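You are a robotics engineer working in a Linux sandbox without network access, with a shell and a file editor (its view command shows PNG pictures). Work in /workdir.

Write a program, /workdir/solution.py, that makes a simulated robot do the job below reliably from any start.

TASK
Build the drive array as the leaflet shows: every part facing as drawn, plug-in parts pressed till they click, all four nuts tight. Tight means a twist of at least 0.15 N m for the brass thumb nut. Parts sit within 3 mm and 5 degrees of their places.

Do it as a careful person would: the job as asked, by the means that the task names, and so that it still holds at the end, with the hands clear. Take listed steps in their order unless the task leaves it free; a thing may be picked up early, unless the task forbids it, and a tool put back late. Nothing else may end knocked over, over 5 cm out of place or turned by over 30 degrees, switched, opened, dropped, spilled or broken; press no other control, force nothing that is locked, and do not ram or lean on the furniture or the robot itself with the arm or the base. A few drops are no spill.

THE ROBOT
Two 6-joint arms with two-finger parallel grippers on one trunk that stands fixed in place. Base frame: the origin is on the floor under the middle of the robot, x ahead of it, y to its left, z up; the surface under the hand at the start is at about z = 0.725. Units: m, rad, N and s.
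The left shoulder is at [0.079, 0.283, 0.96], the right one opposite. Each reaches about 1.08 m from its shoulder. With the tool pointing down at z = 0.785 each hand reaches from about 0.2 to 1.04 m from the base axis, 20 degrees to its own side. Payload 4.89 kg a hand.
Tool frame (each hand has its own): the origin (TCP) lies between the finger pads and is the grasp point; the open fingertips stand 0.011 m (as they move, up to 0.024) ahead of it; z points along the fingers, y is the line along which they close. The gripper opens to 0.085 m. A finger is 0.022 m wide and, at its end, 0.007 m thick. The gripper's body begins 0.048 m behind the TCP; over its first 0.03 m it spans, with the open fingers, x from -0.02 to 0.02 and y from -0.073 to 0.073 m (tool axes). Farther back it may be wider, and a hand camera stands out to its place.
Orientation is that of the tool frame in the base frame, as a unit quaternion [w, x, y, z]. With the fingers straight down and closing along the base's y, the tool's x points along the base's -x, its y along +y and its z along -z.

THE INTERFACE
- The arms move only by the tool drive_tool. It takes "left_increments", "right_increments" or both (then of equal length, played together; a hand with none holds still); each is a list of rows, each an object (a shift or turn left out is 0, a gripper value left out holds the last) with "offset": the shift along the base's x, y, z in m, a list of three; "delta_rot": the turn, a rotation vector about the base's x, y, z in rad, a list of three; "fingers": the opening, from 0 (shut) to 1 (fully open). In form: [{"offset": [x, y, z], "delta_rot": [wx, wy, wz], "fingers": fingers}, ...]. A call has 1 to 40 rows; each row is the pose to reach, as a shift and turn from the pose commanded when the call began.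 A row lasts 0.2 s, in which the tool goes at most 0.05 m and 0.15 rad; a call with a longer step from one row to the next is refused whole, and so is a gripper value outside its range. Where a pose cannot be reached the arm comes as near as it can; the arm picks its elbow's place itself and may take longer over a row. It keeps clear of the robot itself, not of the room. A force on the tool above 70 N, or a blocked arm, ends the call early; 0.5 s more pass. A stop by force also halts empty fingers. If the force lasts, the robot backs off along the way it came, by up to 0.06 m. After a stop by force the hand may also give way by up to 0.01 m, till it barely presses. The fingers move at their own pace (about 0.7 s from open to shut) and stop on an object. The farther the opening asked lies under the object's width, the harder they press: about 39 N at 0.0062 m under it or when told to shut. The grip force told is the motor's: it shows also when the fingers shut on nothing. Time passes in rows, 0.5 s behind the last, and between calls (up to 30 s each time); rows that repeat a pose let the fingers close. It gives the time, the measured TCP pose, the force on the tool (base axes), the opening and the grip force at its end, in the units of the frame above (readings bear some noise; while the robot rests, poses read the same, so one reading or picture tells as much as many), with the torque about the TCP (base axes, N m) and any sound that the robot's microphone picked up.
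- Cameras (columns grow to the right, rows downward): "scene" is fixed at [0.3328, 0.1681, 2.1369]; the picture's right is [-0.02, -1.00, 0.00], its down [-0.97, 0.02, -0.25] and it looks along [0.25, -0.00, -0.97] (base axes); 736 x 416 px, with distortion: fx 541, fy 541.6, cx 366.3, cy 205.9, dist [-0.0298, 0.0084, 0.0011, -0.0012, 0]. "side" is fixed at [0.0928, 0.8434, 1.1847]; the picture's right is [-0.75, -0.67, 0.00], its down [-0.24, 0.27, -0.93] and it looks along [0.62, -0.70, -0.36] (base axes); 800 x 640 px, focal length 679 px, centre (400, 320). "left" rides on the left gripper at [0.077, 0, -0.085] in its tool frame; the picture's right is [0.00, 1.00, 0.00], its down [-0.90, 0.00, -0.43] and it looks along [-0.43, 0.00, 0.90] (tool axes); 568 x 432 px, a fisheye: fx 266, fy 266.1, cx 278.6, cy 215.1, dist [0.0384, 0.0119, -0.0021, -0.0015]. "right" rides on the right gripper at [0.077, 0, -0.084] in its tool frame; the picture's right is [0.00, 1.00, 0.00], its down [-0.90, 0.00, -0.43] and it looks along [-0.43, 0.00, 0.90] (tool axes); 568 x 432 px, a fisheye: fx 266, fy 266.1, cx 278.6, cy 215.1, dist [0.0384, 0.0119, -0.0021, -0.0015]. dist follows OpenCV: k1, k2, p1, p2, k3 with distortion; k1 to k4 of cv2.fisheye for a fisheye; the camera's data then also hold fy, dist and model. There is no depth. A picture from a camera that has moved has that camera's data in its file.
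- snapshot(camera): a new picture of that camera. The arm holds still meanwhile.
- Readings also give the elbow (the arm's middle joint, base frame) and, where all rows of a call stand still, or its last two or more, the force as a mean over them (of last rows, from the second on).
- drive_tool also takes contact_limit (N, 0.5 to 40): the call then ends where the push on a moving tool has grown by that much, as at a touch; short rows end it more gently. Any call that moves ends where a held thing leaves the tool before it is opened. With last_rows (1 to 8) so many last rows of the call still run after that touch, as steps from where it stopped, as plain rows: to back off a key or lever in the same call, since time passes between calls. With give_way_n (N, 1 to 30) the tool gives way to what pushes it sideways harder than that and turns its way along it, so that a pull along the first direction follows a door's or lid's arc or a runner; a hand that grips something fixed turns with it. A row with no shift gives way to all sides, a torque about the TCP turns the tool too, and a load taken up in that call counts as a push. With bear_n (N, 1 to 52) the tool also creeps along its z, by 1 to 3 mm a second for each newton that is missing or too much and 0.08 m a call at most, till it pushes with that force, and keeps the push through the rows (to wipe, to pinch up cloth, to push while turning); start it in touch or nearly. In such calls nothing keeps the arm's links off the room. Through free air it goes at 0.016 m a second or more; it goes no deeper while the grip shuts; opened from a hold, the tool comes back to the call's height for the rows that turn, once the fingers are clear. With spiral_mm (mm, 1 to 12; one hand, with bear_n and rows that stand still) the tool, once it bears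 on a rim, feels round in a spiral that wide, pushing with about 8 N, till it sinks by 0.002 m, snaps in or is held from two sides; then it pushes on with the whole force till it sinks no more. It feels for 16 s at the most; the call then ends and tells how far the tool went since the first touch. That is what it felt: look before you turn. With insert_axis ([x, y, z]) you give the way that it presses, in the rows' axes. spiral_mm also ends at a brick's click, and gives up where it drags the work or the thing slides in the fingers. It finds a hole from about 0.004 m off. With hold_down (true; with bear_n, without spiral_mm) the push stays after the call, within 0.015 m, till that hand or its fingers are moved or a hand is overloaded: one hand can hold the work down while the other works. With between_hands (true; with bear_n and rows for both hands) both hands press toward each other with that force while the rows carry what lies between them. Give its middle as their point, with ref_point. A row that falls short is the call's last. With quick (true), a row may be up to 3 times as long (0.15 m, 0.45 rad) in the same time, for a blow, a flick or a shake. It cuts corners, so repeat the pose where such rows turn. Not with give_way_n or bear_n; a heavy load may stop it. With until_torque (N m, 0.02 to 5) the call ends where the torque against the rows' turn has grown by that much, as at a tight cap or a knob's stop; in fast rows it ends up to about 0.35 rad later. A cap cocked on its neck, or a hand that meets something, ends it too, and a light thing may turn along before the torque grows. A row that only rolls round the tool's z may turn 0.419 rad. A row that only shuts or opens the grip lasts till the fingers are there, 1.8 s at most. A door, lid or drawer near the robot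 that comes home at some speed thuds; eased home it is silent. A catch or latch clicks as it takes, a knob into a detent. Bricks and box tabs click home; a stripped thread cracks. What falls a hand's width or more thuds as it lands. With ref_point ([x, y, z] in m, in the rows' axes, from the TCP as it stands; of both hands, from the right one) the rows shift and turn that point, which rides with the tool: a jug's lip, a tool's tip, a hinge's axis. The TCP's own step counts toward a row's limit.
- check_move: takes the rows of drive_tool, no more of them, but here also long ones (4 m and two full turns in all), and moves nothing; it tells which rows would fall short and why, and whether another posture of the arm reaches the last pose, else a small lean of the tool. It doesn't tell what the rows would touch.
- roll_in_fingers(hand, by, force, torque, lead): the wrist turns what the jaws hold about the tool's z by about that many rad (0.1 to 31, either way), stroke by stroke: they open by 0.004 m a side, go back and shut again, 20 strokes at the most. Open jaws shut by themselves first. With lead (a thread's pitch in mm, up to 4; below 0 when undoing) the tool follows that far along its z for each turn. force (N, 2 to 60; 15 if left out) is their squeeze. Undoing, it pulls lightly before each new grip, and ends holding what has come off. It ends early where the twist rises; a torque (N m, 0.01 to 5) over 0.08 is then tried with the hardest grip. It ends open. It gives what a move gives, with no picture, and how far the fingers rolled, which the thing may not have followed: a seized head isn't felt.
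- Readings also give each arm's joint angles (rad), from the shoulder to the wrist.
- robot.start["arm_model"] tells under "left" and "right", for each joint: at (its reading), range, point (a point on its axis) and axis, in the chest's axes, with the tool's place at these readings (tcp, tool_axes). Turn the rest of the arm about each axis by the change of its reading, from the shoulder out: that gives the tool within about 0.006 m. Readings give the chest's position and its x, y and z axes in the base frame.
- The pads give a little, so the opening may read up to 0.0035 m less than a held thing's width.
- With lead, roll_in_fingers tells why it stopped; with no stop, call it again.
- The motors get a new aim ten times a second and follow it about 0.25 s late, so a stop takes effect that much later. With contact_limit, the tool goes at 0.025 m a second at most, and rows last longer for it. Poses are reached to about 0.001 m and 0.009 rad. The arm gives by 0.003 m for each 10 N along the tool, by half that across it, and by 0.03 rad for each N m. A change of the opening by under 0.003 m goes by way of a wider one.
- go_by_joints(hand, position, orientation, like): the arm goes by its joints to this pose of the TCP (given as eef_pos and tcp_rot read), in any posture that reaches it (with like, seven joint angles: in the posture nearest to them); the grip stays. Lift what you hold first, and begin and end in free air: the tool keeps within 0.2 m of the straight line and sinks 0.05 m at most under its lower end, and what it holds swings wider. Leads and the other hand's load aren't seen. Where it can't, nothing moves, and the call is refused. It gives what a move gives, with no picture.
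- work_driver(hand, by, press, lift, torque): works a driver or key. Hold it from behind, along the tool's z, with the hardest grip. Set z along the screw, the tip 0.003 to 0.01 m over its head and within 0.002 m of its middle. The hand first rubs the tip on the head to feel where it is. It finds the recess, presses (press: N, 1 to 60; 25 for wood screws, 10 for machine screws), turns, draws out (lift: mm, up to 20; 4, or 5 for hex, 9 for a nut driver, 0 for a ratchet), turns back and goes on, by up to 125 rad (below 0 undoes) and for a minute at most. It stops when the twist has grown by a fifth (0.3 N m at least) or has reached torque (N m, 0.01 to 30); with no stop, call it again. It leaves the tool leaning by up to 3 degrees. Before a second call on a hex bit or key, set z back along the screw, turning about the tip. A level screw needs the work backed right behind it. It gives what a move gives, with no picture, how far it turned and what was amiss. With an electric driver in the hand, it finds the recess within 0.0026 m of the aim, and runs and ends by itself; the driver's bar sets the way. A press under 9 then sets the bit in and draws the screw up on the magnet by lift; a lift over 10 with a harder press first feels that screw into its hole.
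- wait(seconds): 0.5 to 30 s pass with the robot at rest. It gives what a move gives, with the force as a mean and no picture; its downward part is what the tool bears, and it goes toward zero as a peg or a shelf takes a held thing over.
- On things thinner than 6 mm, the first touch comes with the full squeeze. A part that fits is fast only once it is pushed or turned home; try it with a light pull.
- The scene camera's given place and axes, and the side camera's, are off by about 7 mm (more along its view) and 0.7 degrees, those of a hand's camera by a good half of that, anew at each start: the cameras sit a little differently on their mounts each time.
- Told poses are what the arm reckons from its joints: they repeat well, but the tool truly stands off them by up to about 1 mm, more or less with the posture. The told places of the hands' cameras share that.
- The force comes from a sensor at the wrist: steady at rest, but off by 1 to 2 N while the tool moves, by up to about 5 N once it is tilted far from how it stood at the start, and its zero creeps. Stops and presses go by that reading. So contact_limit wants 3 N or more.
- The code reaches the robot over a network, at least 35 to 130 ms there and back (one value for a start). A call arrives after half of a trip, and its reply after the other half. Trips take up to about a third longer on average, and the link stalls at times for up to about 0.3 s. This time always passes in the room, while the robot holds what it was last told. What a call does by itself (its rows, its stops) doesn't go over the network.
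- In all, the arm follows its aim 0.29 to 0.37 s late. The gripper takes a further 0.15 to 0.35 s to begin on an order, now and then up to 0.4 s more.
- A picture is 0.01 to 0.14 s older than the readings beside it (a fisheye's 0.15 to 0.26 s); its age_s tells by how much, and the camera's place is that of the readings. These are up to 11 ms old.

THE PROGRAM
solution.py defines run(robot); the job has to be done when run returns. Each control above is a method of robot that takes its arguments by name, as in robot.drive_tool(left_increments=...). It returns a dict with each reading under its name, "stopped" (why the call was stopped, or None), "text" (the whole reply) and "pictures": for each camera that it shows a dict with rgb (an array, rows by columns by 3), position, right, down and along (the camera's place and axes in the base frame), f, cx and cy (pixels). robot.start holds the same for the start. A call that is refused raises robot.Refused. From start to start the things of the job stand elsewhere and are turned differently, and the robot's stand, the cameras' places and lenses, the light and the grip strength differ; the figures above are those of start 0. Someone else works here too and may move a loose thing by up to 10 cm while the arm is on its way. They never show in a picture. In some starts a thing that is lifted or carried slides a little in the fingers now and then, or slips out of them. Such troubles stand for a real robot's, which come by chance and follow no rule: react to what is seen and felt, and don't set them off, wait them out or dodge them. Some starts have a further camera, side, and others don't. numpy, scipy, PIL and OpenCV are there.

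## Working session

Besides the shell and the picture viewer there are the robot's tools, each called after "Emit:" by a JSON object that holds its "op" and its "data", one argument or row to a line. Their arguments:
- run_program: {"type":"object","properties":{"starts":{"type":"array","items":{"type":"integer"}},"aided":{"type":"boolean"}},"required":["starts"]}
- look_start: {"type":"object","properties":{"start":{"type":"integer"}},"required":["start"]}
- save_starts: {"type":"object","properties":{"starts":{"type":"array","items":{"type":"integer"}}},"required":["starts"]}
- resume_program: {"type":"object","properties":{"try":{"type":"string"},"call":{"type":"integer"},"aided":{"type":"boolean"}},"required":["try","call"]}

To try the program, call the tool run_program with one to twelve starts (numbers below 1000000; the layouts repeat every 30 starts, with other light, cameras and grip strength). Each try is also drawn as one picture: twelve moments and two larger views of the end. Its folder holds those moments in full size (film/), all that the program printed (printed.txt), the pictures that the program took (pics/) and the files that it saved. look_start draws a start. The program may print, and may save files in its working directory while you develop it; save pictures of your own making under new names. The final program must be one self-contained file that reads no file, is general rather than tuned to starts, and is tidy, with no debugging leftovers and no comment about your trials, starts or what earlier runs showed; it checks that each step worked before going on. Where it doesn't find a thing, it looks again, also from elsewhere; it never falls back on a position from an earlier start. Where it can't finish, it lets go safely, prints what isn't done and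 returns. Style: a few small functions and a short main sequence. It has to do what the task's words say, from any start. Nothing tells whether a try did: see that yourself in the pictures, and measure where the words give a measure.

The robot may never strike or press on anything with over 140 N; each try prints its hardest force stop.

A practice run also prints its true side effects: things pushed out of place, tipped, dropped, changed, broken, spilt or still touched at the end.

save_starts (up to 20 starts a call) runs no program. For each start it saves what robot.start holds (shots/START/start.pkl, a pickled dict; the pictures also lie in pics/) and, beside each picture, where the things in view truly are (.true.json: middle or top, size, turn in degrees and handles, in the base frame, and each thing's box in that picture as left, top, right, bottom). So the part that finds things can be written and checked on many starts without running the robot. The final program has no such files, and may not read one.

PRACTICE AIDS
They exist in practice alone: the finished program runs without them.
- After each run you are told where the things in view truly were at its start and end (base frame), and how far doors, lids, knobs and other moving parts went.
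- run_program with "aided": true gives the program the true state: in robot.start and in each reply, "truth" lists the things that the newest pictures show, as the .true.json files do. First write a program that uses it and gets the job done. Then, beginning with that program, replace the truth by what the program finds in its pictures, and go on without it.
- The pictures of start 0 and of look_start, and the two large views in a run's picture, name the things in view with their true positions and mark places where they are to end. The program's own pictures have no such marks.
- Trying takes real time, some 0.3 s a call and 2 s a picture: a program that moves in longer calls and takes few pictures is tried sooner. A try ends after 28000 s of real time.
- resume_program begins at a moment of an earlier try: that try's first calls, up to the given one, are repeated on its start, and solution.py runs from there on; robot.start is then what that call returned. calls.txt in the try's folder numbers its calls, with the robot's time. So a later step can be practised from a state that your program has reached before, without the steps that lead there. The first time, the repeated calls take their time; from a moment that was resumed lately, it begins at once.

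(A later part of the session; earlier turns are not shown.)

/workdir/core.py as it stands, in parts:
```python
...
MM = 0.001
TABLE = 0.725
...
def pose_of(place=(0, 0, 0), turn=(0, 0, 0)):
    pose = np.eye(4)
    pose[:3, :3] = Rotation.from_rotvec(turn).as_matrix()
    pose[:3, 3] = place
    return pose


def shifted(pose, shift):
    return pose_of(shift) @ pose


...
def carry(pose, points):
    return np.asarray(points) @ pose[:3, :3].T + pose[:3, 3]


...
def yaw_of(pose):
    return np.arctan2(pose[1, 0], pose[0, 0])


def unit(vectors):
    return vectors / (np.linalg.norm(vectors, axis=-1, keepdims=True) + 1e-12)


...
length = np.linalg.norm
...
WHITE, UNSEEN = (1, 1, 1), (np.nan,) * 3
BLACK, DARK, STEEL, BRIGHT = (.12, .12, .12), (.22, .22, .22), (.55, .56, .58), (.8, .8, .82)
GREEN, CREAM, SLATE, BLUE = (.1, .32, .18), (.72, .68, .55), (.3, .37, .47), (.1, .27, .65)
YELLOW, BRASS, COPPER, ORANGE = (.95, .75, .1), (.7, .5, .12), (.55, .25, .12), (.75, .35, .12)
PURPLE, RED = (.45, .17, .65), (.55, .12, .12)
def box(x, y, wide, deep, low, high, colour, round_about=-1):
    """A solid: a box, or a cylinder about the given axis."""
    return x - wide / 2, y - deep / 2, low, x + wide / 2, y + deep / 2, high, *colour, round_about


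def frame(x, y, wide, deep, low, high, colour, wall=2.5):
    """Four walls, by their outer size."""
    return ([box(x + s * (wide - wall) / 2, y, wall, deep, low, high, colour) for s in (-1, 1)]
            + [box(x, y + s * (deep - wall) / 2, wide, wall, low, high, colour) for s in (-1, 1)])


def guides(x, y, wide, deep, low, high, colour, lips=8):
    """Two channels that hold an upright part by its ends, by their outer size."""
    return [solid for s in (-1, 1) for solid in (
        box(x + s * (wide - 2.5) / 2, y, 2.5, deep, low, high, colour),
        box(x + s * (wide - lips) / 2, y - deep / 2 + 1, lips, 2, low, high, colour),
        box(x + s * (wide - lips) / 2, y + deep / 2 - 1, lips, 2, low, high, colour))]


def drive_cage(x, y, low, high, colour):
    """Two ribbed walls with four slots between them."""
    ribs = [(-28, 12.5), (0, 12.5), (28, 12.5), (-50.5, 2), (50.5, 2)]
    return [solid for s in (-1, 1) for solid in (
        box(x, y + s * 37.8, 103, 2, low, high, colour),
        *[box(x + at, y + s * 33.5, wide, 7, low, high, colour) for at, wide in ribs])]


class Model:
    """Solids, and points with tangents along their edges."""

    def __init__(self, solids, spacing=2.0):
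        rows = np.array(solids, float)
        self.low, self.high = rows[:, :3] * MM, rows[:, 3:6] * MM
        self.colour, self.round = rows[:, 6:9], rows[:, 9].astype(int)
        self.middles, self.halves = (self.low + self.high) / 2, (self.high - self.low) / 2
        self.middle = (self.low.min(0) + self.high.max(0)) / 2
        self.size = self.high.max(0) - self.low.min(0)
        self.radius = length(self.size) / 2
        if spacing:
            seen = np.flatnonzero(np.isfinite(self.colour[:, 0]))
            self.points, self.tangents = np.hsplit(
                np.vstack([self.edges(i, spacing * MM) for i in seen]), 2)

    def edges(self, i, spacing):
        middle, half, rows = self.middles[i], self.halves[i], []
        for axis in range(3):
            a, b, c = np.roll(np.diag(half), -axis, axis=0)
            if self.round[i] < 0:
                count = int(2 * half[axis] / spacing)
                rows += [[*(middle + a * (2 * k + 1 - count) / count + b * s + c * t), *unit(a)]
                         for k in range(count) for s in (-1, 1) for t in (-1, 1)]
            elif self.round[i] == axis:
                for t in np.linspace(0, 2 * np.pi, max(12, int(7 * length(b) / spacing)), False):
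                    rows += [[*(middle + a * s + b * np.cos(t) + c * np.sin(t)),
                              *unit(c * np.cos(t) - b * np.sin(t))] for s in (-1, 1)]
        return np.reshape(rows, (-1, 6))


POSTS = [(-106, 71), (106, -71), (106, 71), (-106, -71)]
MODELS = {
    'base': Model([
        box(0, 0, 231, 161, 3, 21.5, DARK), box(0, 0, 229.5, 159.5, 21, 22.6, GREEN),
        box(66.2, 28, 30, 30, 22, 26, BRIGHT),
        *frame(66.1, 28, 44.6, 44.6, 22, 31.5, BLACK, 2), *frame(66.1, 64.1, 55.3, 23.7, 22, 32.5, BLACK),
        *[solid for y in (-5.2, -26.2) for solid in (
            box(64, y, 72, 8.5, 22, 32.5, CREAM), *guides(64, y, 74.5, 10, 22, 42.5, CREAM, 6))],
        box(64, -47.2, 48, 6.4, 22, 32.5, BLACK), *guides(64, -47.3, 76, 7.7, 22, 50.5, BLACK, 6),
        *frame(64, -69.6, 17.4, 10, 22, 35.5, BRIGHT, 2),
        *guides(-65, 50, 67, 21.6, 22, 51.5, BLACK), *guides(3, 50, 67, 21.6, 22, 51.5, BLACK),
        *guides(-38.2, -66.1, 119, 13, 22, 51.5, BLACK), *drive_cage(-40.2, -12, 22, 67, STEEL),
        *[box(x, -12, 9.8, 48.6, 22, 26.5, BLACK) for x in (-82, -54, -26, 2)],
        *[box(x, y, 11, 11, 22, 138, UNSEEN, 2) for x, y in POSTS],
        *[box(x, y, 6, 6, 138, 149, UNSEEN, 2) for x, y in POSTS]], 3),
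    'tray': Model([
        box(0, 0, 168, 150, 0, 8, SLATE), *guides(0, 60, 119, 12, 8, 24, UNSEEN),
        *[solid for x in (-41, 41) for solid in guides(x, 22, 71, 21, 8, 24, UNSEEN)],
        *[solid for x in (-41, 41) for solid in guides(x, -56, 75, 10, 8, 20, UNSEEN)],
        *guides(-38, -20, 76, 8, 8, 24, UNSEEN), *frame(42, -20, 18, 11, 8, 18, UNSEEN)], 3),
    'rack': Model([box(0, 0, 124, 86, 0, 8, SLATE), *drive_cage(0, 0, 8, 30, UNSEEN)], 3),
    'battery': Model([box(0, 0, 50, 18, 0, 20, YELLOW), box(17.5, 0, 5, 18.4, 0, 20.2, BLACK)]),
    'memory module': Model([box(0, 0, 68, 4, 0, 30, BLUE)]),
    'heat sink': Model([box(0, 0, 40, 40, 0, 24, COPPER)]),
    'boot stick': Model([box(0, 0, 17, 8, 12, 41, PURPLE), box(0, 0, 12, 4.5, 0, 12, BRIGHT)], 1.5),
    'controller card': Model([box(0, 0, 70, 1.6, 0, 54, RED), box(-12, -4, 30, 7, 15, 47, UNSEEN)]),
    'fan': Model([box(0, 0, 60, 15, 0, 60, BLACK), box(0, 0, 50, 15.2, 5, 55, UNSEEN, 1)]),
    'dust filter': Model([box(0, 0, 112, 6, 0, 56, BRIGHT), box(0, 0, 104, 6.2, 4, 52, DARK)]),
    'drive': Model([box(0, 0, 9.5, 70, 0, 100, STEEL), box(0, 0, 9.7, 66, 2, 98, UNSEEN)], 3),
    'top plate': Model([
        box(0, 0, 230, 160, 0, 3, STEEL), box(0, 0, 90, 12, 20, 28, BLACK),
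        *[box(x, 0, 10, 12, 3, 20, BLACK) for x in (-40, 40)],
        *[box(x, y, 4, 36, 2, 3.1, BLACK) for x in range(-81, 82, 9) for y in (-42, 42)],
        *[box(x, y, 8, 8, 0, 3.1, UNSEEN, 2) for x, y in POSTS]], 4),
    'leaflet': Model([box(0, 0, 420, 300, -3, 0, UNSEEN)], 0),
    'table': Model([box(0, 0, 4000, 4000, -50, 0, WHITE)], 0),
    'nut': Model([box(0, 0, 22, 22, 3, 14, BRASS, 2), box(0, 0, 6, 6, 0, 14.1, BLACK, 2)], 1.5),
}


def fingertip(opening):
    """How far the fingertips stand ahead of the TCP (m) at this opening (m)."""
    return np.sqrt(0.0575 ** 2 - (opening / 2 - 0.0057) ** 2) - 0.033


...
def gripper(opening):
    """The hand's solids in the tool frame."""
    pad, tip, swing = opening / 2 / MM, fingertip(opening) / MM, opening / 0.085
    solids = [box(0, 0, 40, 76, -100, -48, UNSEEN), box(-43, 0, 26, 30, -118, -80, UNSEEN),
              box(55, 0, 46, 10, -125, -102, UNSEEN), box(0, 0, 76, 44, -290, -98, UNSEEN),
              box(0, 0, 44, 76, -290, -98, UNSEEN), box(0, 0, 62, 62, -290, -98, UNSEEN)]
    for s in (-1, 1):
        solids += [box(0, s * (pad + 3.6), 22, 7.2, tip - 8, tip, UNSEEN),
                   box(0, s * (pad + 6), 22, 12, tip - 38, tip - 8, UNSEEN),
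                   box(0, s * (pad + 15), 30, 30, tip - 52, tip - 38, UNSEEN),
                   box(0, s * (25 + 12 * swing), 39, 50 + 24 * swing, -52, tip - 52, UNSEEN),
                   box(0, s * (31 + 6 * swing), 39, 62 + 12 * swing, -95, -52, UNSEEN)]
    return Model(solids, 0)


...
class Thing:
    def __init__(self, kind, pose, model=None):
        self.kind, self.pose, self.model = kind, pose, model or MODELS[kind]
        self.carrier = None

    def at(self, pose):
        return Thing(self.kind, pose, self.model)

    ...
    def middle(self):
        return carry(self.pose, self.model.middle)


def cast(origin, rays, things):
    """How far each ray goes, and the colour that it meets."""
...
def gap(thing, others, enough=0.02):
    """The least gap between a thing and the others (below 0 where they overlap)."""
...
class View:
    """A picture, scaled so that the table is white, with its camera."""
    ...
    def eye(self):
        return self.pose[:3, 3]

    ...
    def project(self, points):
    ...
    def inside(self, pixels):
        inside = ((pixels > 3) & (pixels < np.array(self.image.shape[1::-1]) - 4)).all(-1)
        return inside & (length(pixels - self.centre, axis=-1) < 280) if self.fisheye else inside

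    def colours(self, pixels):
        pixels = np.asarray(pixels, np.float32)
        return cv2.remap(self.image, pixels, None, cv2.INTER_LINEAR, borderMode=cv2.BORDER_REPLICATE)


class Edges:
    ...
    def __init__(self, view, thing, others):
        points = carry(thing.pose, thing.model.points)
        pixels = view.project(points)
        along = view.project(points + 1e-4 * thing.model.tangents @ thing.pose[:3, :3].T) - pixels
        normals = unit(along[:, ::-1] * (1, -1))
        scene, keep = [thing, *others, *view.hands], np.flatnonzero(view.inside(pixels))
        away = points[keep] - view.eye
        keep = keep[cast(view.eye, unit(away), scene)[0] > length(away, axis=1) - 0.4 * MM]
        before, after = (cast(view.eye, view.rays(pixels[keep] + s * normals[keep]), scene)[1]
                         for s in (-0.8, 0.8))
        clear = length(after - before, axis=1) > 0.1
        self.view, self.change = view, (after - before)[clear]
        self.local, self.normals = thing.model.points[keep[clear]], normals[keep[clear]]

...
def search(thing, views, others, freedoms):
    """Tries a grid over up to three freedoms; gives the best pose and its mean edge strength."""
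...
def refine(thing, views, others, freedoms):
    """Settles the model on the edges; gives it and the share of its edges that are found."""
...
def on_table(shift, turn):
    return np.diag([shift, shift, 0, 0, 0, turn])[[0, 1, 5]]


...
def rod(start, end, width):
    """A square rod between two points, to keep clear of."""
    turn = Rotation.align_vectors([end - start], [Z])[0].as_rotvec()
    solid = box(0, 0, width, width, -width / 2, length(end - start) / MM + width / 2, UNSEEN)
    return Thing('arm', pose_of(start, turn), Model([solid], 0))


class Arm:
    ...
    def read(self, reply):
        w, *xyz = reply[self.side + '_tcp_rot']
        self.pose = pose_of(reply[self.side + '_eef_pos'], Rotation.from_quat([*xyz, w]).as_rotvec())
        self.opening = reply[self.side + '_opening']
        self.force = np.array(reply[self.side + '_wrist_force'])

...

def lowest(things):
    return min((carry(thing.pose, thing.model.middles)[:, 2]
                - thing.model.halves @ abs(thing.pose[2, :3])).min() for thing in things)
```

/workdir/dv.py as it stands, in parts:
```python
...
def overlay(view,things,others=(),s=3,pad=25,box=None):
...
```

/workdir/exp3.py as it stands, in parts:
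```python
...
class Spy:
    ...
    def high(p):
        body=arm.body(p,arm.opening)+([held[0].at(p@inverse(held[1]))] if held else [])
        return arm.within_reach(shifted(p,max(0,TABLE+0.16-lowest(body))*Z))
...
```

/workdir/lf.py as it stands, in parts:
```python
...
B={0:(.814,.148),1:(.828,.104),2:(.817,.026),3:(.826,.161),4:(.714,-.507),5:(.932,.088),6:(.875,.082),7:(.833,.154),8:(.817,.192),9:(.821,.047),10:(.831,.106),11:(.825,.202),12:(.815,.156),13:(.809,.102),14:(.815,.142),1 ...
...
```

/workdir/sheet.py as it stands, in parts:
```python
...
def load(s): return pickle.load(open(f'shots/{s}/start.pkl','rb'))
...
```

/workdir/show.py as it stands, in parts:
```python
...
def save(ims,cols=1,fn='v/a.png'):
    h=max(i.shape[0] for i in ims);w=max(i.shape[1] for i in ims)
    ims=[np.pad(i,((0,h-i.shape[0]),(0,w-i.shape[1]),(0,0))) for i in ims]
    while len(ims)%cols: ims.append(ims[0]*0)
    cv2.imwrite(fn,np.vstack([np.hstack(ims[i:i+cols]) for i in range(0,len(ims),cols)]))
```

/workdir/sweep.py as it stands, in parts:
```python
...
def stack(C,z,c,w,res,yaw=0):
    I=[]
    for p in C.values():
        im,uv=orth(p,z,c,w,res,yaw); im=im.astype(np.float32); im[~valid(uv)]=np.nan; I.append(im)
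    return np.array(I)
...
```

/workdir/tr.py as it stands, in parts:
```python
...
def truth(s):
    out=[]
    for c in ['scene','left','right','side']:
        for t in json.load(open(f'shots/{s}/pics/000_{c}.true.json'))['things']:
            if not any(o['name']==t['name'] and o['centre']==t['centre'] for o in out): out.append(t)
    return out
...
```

View /workdir/v/a.png

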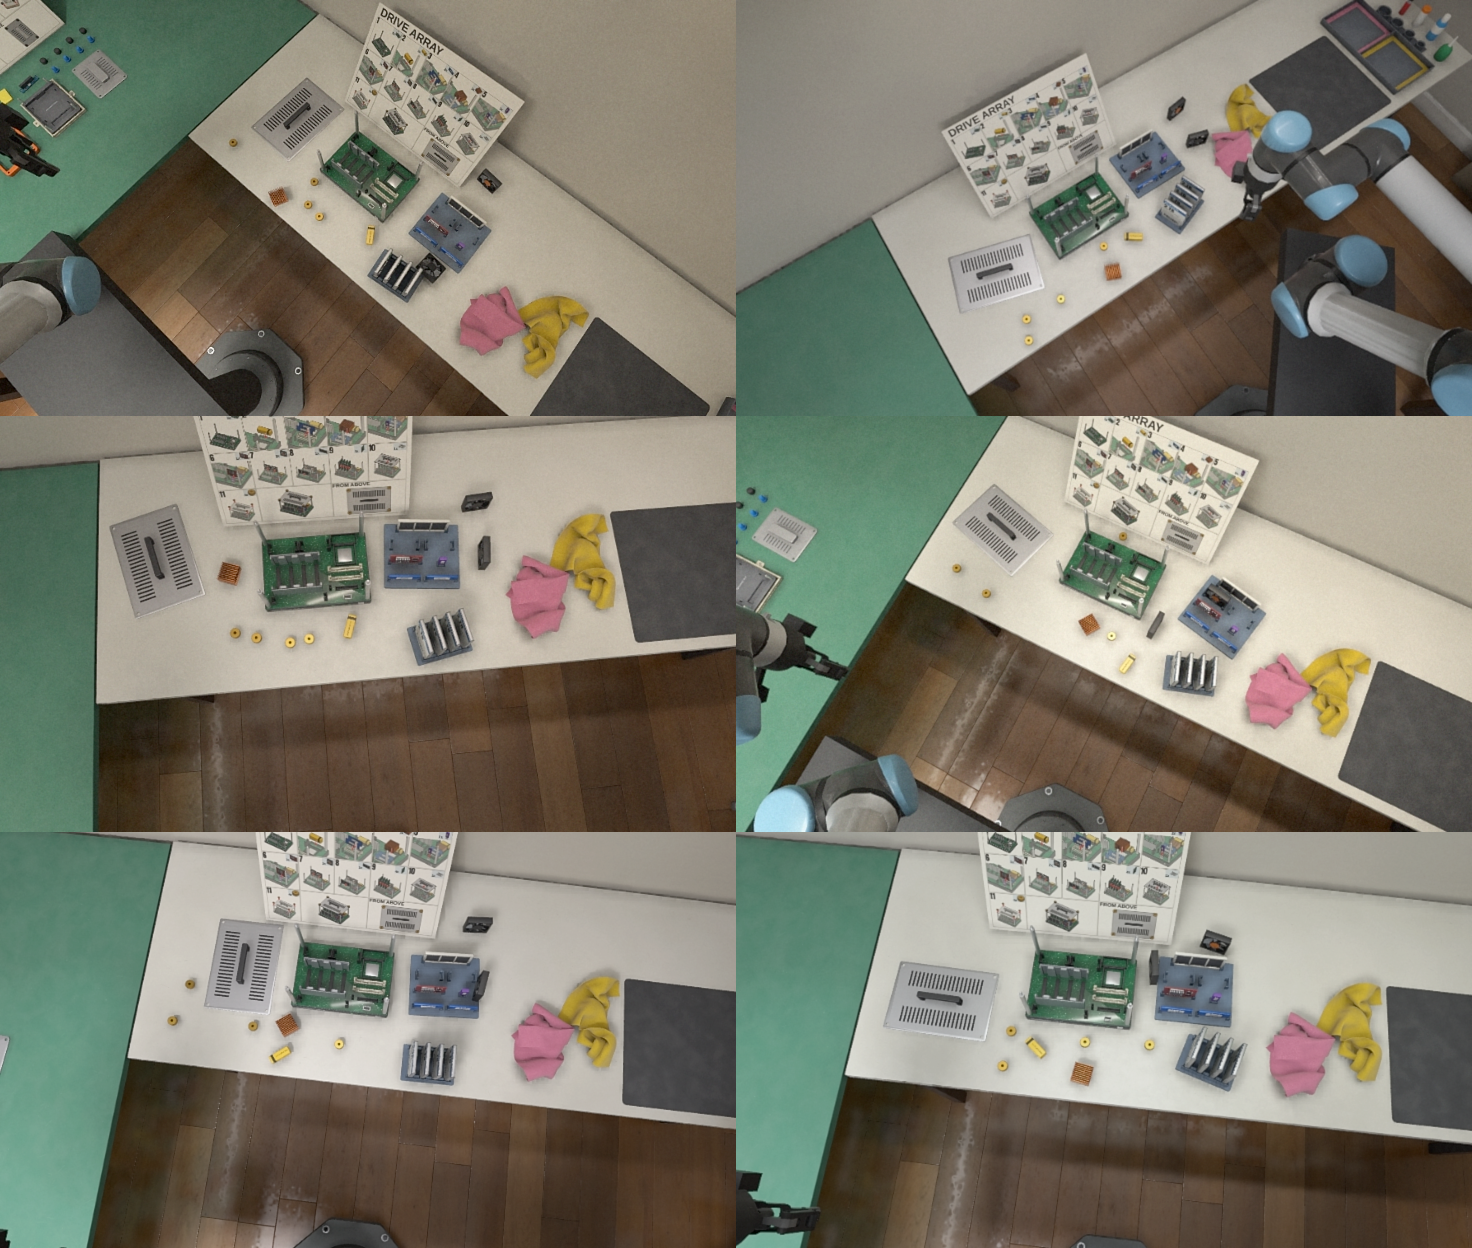

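View /workdir/v/b.png

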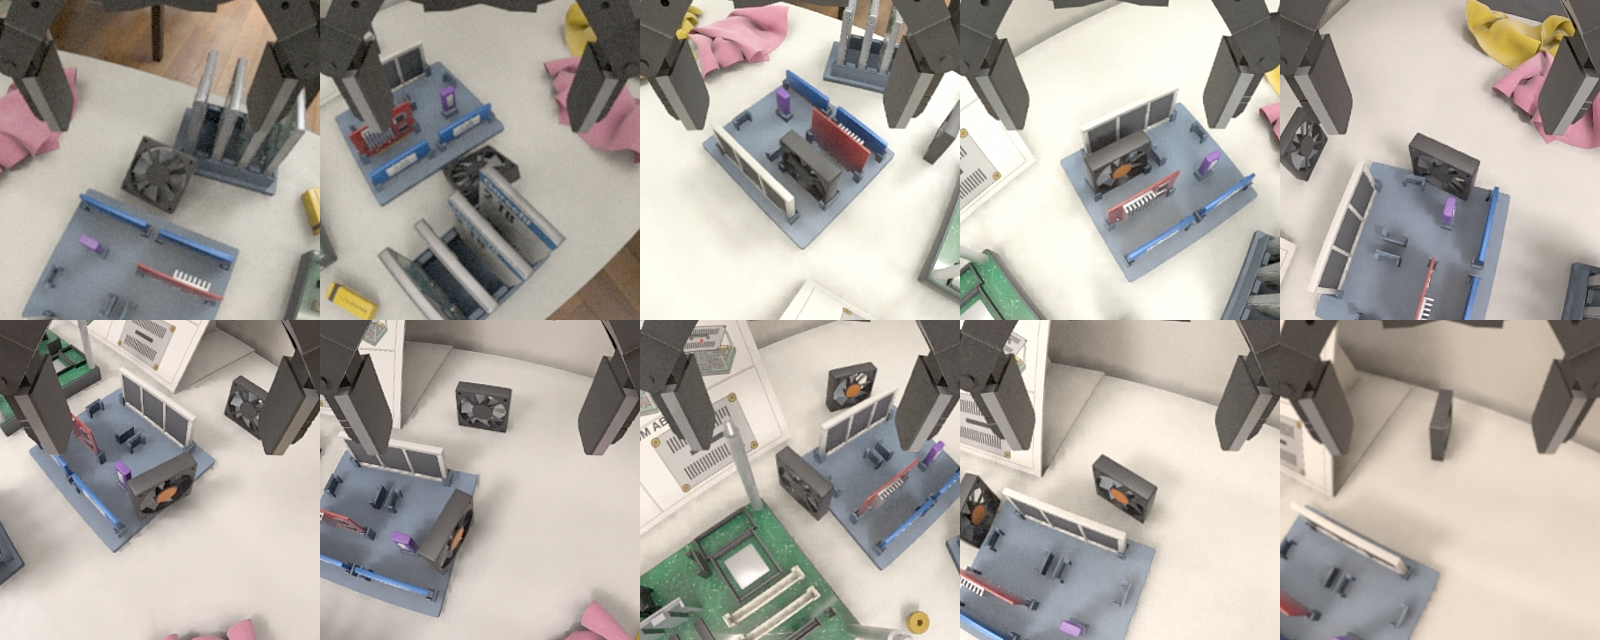

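```bash
cd /workdir; python - <<'E'
s=open('src/b_models.py').read()
a=s.index("POSTS = ["); b=s.index("def fingertip(")
s=s[:a]+'''POSTS = [(-106, 71), (106, -71), (106, 71), (-106, -71)]
SOLIDS = {
    'base': [
        box(0, 0, 231, 161, 3, 21.5, DARK), box(0, 0, 229.5, 159.5, 21, 22.6, GREEN),
        box(66.2, 28, 30, 30, 22, 26, BRIGHT),
        *frame(66.1, 28, 44.6, 44.6, 22, 31.5, BLACK, 2), *frame(66.1, 64.1, 55.3, 23.7, 22, 32.5, BLACK),
        *[solid for y in (-5.2, -26.2) for solid in (
            box(64, y, 72, 8.5, 22, 32.5, CREAM), *guides(64, y, 74.5, 10, 22, 42.5, CREAM, 6))],
        box(64, -47.2, 48, 6.4, 22, 32.5, BLACK), *guides(64, -47.3, 76, 7.7, 22, 50.5, BLACK, 6),
        *frame(64, -69.6, 17.4, 10, 22, 35.5, BRIGHT, 2),
        *guides(-65, 50, 67, 21.6, 22, 51.5, BLACK), *guides(3, 50, 67, 21.6, 22, 51.5, BLACK),
        *guides(-38.2, -66.1, 119, 13, 22, 51.5, BLACK), *drive_cage(-40.2, -12, 22, 67, STEEL),
        *[box(x, -12, 9.8, 48.6, 22, 26.5, BLACK) for x in (-82, -54, -26, 2)],
        *[box(x, y, 11, 11, 22, 136, UNSEEN, 2) for x, y in POSTS],
        *[box(x, y, 6, 6, 136, 149, UNSEEN, 2) for x, y in POSTS]],
    'tray': [
        box(0, 0, 168, 150, 0, 8, SLATE), *guides(0, 60, 119, 12, 8, 20, SLATE),
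        *[solid for x in (-41, 41) for solid in guides(x, 22, 67, 21, 8, 20, SLATE)],
        *[solid for x in (-41, 41) for solid in guides(x, -56, 75, 10, 8, 20, SLATE)],
        *guides(-38, -20, 76, 8, 8, 20, SLATE), *frame(42, -20, 18, 11, 8, 18, SLATE)],
    'rack': [box(0, 0, 124, 86, 0, 8, SLATE), *drive_cage(0, 0, 8, 24, SLATE)],
    'battery': [box(0, 0, 50, 18, 0, 20, YELLOW), box(17.5, 0, 5, 18.4, 0, 20.2, BLACK)],
    'memory module': [box(0, 0, 68, 4, 0, 30, BLUE)],
    'heat sink': [box(0, 0, 40, 40, 0, 24, COPPER)],
    'boot stick': [box(0, 0, 17, 8, 12, 41, PURPLE), box(0, 0, 12, 4.5, 0, 12, BRIGHT)],
    'controller card': [box(0, 0, 70, 1.6, 0, 54, RED), box(-12, -4, 30, 7, 15, 47, UNSEEN)],
    'fan': [box(0, 0, 60, 15, 0, 60, BLACK)],
    'dust filter': [box(0, 0, 112, 6, 0, 56, WHITE), box(0, 0, 104, 6.2, 4, 52, DARK)],
    'drive': [box(0, 0, 9.5, 70, 0, 100, BRIGHT), box(4.5, 0, 0.7, 62, 4, 94, GREEN)],
    'top plate': [
        box(0, 0, 230, 160, 0, 3, STEEL), box(0, 0, 93, 13, 20, 28, BLACK),
        *[box(x, 0, 12, 13, 3, 20, BLACK) for x in (-40, 40)],
        *[box(x, y, 4, 36, 2, 3.1, BLACK) for x in range(-81, 82, 9) for y in (-42, 42)],
        *[box(x, y, 8, 8, 0, 3.1, UNSEEN, 2) for x, y in POSTS]],
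    'nut': [box(0, 0, 22, 22, 0, 14, BRASS, 2), box(0, 0, 6, 6, 0, 14.1, BLACK, 2)],
    'leaflet': [
        box(0, 0, 420, 300, -4, 0, WHITE), box(121, -105, 96, 66, 0, 0.1, STEEL),
        *[box(x, -30, 4, 258, 0, 0.1, DARK) for x in (-202, 40, 202)],
        *[box(x, 13, 4, 172, 0, 0.1, DARK) for x in (-121, -40, 121)],
        *[box(0, y, 404, 4, 0, 0.1, DARK) for y in (-142, -56, 30, 117)]],
    'room': [box(0, 0, 4000, 4000, -50, 0, WHITE), box(0, 350, 4000, 60, 0, 2000, WHITE)],
}

# What the tray and the rack hold, and where (mm).
HOLDS = {
    'tray': (('memory module', -41, -56, 8), ('memory module', 41, -56, 8),
             ('controller card', -38, -20, 8), ('boot stick', 42, -20, 8), ('dust filter', 0, 60, 8)),
    'rack': tuple(('drive', x, 0, 8) for x in (-42, -14, 14, 42)),
}


@functools.cache
def model_of(kind, load=()):
    """A thing's model, together with the parts that it carries."""
    return Model(SOLIDS[kind] + [np.add(solid, [*place, *place, 0, 0, 0, 0])
                                 for part, *place in load for solid in SOLIDS[part]])


'''+s[b:]
s=s.replace("model or MODELS[kind]\n        self.carrier = None","model or model_of(kind)\n        self.carrier = self.slot = None")
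a=s.index("    def __init__(self, solids, spacing=2.0):"); b=s.index("    def edges(self, i, spacing):")
s=s[:a]+'''    def __init__(self, solids):
        rows = np.array(solids, float)
        self.low, self.high = rows[:, :3] * MM, rows[:, 3:6] * MM
        self.colour, self.round = rows[:, 6:9], rows[:, 9].astype(int)
        self.middles, self.halves = (self.low + self.high) / 2, (self.high - self.low) / 2
        self.middle = (self.low.min(0) + self.high.max(0)) / 2
        self.size = self.high.max(0) - self.low.min(0)
        self.radius = length(self.size) / 2

    @functools.cached_property
    def outline(self):
        """Points along the edges, and the tangents there."""
        seen = np.flatnonzero(np.isfinite(self.colour[:, 0]))
        return np.hsplit(np.vstack([self.edges(i, MM + self.radius / 70) for i in seen]), 2)

'''+s[b:]
s=s.replace('"""Solids, and points with tangents along their edges."""','"""A set of solids."""').replace("Model(solids, 0)","Model(solids)").replace("UNSEEN)], 0)","UNSEEN)])")
open('src/b_models.py','w').write(s)
s=open('src/d_arm.py').read().replace("Model([solid], 0)","Model([solid])"); open('src/d_arm.py','w').write(s)
s=open('src/c_vision.py').read()
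s=s.replace("        points = carry(thing.pose, thing.model.points)\n","        local, tangents = thing.model.outline\n        points = carry(thing.pose, local)\n").replace("thing.model.tangents @","tangents @").replace("thing.model.points[keep[clear]]","local[keep[clear]]")
open('src/c_vision.py','w').write(s)
E
cat > src/c_xfind.py <<'E'

# ---------------------------------------------------------------- finding things

# The patch that gives a thing away: its colour, its height and its half width (mm).
MARKS = {'base': (GREEN, 23, 70), 'tray': (SLATE, 8, 60), 'rack': (BLACK, 30, 30),
         'top plate': (BLACK, 15, 14), 'heat sink': (COPPER, 18, 16), 'battery': (YELLOW, 15, 11),
         'fan': (BLACK, 35, 14), 'nut': (BRASS, 11, 8)}


def tone(colours):
    """Hue and saturation, with lightness counting for less."""
    level = np.mean(colours, -1, keepdims=True)
    return np.concatenate([(colours - level) / (level + 0.1), 0.4 * np.log(level + 0.1)], -1)


def likeness(seen, colour, behind):
    """Near 1 where what is seen has the colour, near -1 where it is like what lies behind."""
    seen, colour, behind = tone(seen), tone(colour), tone(behind)
    return ((length(seen - behind, axis=-1) - length(seen - colour, axis=-1))
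            / (length(colour - behind, axis=-1) + 0.05))


def agreement(thing, views, others):
    """How well the pictures show the thing's colours in its place (-1 to 1)."""
    spots = np.random.default_rng(0).uniform(-0.5, 0.5, (600, 3)) * thing.model.size + thing.model.middle
    likes = []
    for view in views:
        pixels = view.project(carry(thing.pose, spots))
        rays, scene = view.rays(pixels), [*others, *view.hands]
        colour, behind = cast(view.eye, rays, [thing, *scene])[1], cast(view.eye, rays, scene)[1]
        shown = view.inside(pixels) & (length(colour - behind, axis=1) > 0.15)
        likes += list(likeness(view.colours(pixels[None])[0], colour, behind)[shown])
    return np.mean(likes) if len(likes) > 30 else 0.0


def table_grid(centre, reach, cell, height=0.0):
    steps = np.arange(-reach, reach, cell)
    return np.stack(np.meshgrid(centre[0] + steps, centre[1] + steps, TABLE + height), -1)[:, :, 0]


def patches(kind, view, others, centre, reach, count):
    """The likeliest places of a thing's patch of colour that no other thing accounts for."""
    colour, height, half = MARKS[kind]
    cell = max(half * MM / 3, reach / 160)
    grid = table_grid(centre, reach, cell, height * MM)
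    pixels = view.project(grid)
    behind = cast(view.eye, unit(grid - view.eye).reshape(-1, 3), [*others, *view.hands])[1]
    like = likeness(view.colours(pixels), np.array(colour), behind.reshape(grid.shape))
    like = np.clip(np.nan_to_num(like), 0, 1) * view.inside(pixels)
    near, wide = (cv2.GaussianBlur(like, (0, 0), spread * half * MM / cell) for spread in (0.7, 2.2))
    stands_out = near - 1.5 * wide
    peaks = (stands_out == cv2.dilate(stands_out, np.ones((7, 7)))) & (stands_out > 0.02)
    return grid[peaks][np.argsort(-stands_out[peaks])[:count]]


def stood(thing, place, turn):
    """The thing turned as given, with its middle over a place, resting at the table's height."""
    pose = pose_of(place) @ turn @ pose_of(-thing.model.middle)
    return thing.at(shifted(pose, (TABLE - lowest([thing.at(pose)])) * Z))


def judged(thing, views, others, freedoms):
    """The thing settled on the pictures' edges, and how sure it is that it is there (0 to 1)."""
    thing, share = refine(thing, views, others, freedoms)
    return thing, share * np.clip(0.3 + 1.5 * agreement(thing, views, others), 0, 1)


def find_at(thing, place, views, others, leans=(0,)):
    """The thing as it fits best near a place, turned any way, and how sure that is."""
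    turns = 1 if thing.kind == 'nut' else 16 + 16 * int(thing.model.radius > 0.07)
    leeway = on_table(0.008 + thing.model.radius / 7, np.pi / turns * (turns > 1))
    guesses = [stood(thing, place, pose_of(turn=2 * np.pi * k / turns * Z) @ pose_of(turn=lean * X))
               for k in range(turns) for lean in leans]
    guesses = sorted((search(guess, views, others, leeway) for guess in guesses), key=lambda g: -g[1])
    return max((judged(search(guess, views, others, leeway / 3)[0], views, others, leeway)
                for guess, _ in guesses[:4]), key=lambda found: found[1])


def find_all(thing, count, view, others, centre, reach, leans=(0,)):
    """Up to so many things of a kind in a view, the surest first."""
    seen = [find_at(thing, place, [view], others, leans)
            for place in patches(thing.kind, view, others, centre, reach, count + 3)]
    found = []
    for one, sure in sorted(seen, key=lambda pair: -pair[1]):
        if sure > 0.25 and gap(one, found) > -0.004:
            one.sure = sure
            found.append(one)
    return found[:count]


def find_leaflet(base, view):
    """The leaflet, which leans back behind the base."""
    upright = base.pose @ pose_of((0, 0.11, 0), 1.016 * X) @ pose_of(0.15 * Y)
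    leeway = np.hstack([0.02 * base.pose[:3, :2].T, np.zeros((2, 3))])
    return max((search(Thing('leaflet', upright @ pose_of(x * X)), [view], [base], leeway)
                for x in np.linspace(-0.12, 0.12, 9)), key=lambda found: found[1])[0]
E
python - <<'E'
s=open('/workdir/src/f_plan.py').read()
a=s.index("def lowest(things):")
low=s[a:]; open('/workdir/src/f_plan.py','w').write(s[:a].rstrip()+'\n')
open('/workdir/src/b_models.py','a').write("\n\n"+low)
E
cat src/[a-y]_*.py > core.py
cat > sv.py <<'E'
from dv import *
import time,sys
from lf import B
from tr import truth
from sheet import load
NAMES={'backup battery':'battery','copper heat sink':'heat sink','cooling fan':'fan','array drive':'drive','brass thumb nut':'nut'}
def survey(v):
    T=find_all(Thing('base',np.eye(4)),1,v,[],(.7,0),.9)
    base=T[0]; T.append(find_leaflet(base,v)); T[-1].sure=0
    for kind,n in (('tray',1),('rack',1),('top plate',1),('heat sink',1),('battery',1),('fan',2),('nut',4)):
        T+=find_all(Thing(kind,np.eye(4),model_of(kind,HOLDS.get(kind,()))),n,v,T,base.middle,.6)
    return T
if __name__=='__main__':
  ims=[]
  for s in map(int,sys.argv[1:]):
    p=pickle.load(open(f'runs/008_start{s}/pics.pkl','rb'))['scene'] if s>=30 else load(s)['pictures']['scene']
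    v=View(p); t=time.time(); T=survey(v); tr=truth(s%30); out=[]
    for th in T:
        c=[np.array(x['centre']) for x in tr if NAMES.get(x['name'],x['name'])==th.kind]
        e=min(length((x-th.middle)[:2]) for x in c)*1000 if c and th.kind!='nut' else length(th.middle[:2]-B[s%30])*1000 if th.kind=='base' else -1
        out.append(f"{th.kind[-4:]} {th.sure:.2f}"+(f"/{e:.0f}" if e>=0 else '')+(f"@{np.degrees(yaw_of(th.pose)):.0f}" if th.kind in('base','tray','rack') else ''))
    print(s,f'{time.time()-t:.0f}s',len(T),' '.join(out),flush=True)
    ims.append(overlay(v,T,s=2,pad=10))
  show.save(ims[:4],2)
E
python sv.py 32 34 42 58 30 31 33 35 36 37 38 39
```

```text
32 37s 6 base 0.30/1080@97 flet 0.00 fan 0.88/1066 fan 0.71/1078 nut 0.57 nut 0.27Traceback (most recent call last):
  File "/workdir/sv.py", line 17, in <module>
    v=View(p); t=time.time(); T=survey(v); tr=truth(s%30); out=[]
                                ~~~~~~^^^
  File "/workdir/sv.py", line 9, in survey
    base=T[0]; T.append(find_leaflet(base,v)); T[-1].sure=0
         ~^^^
IndexError: list index out of range
```

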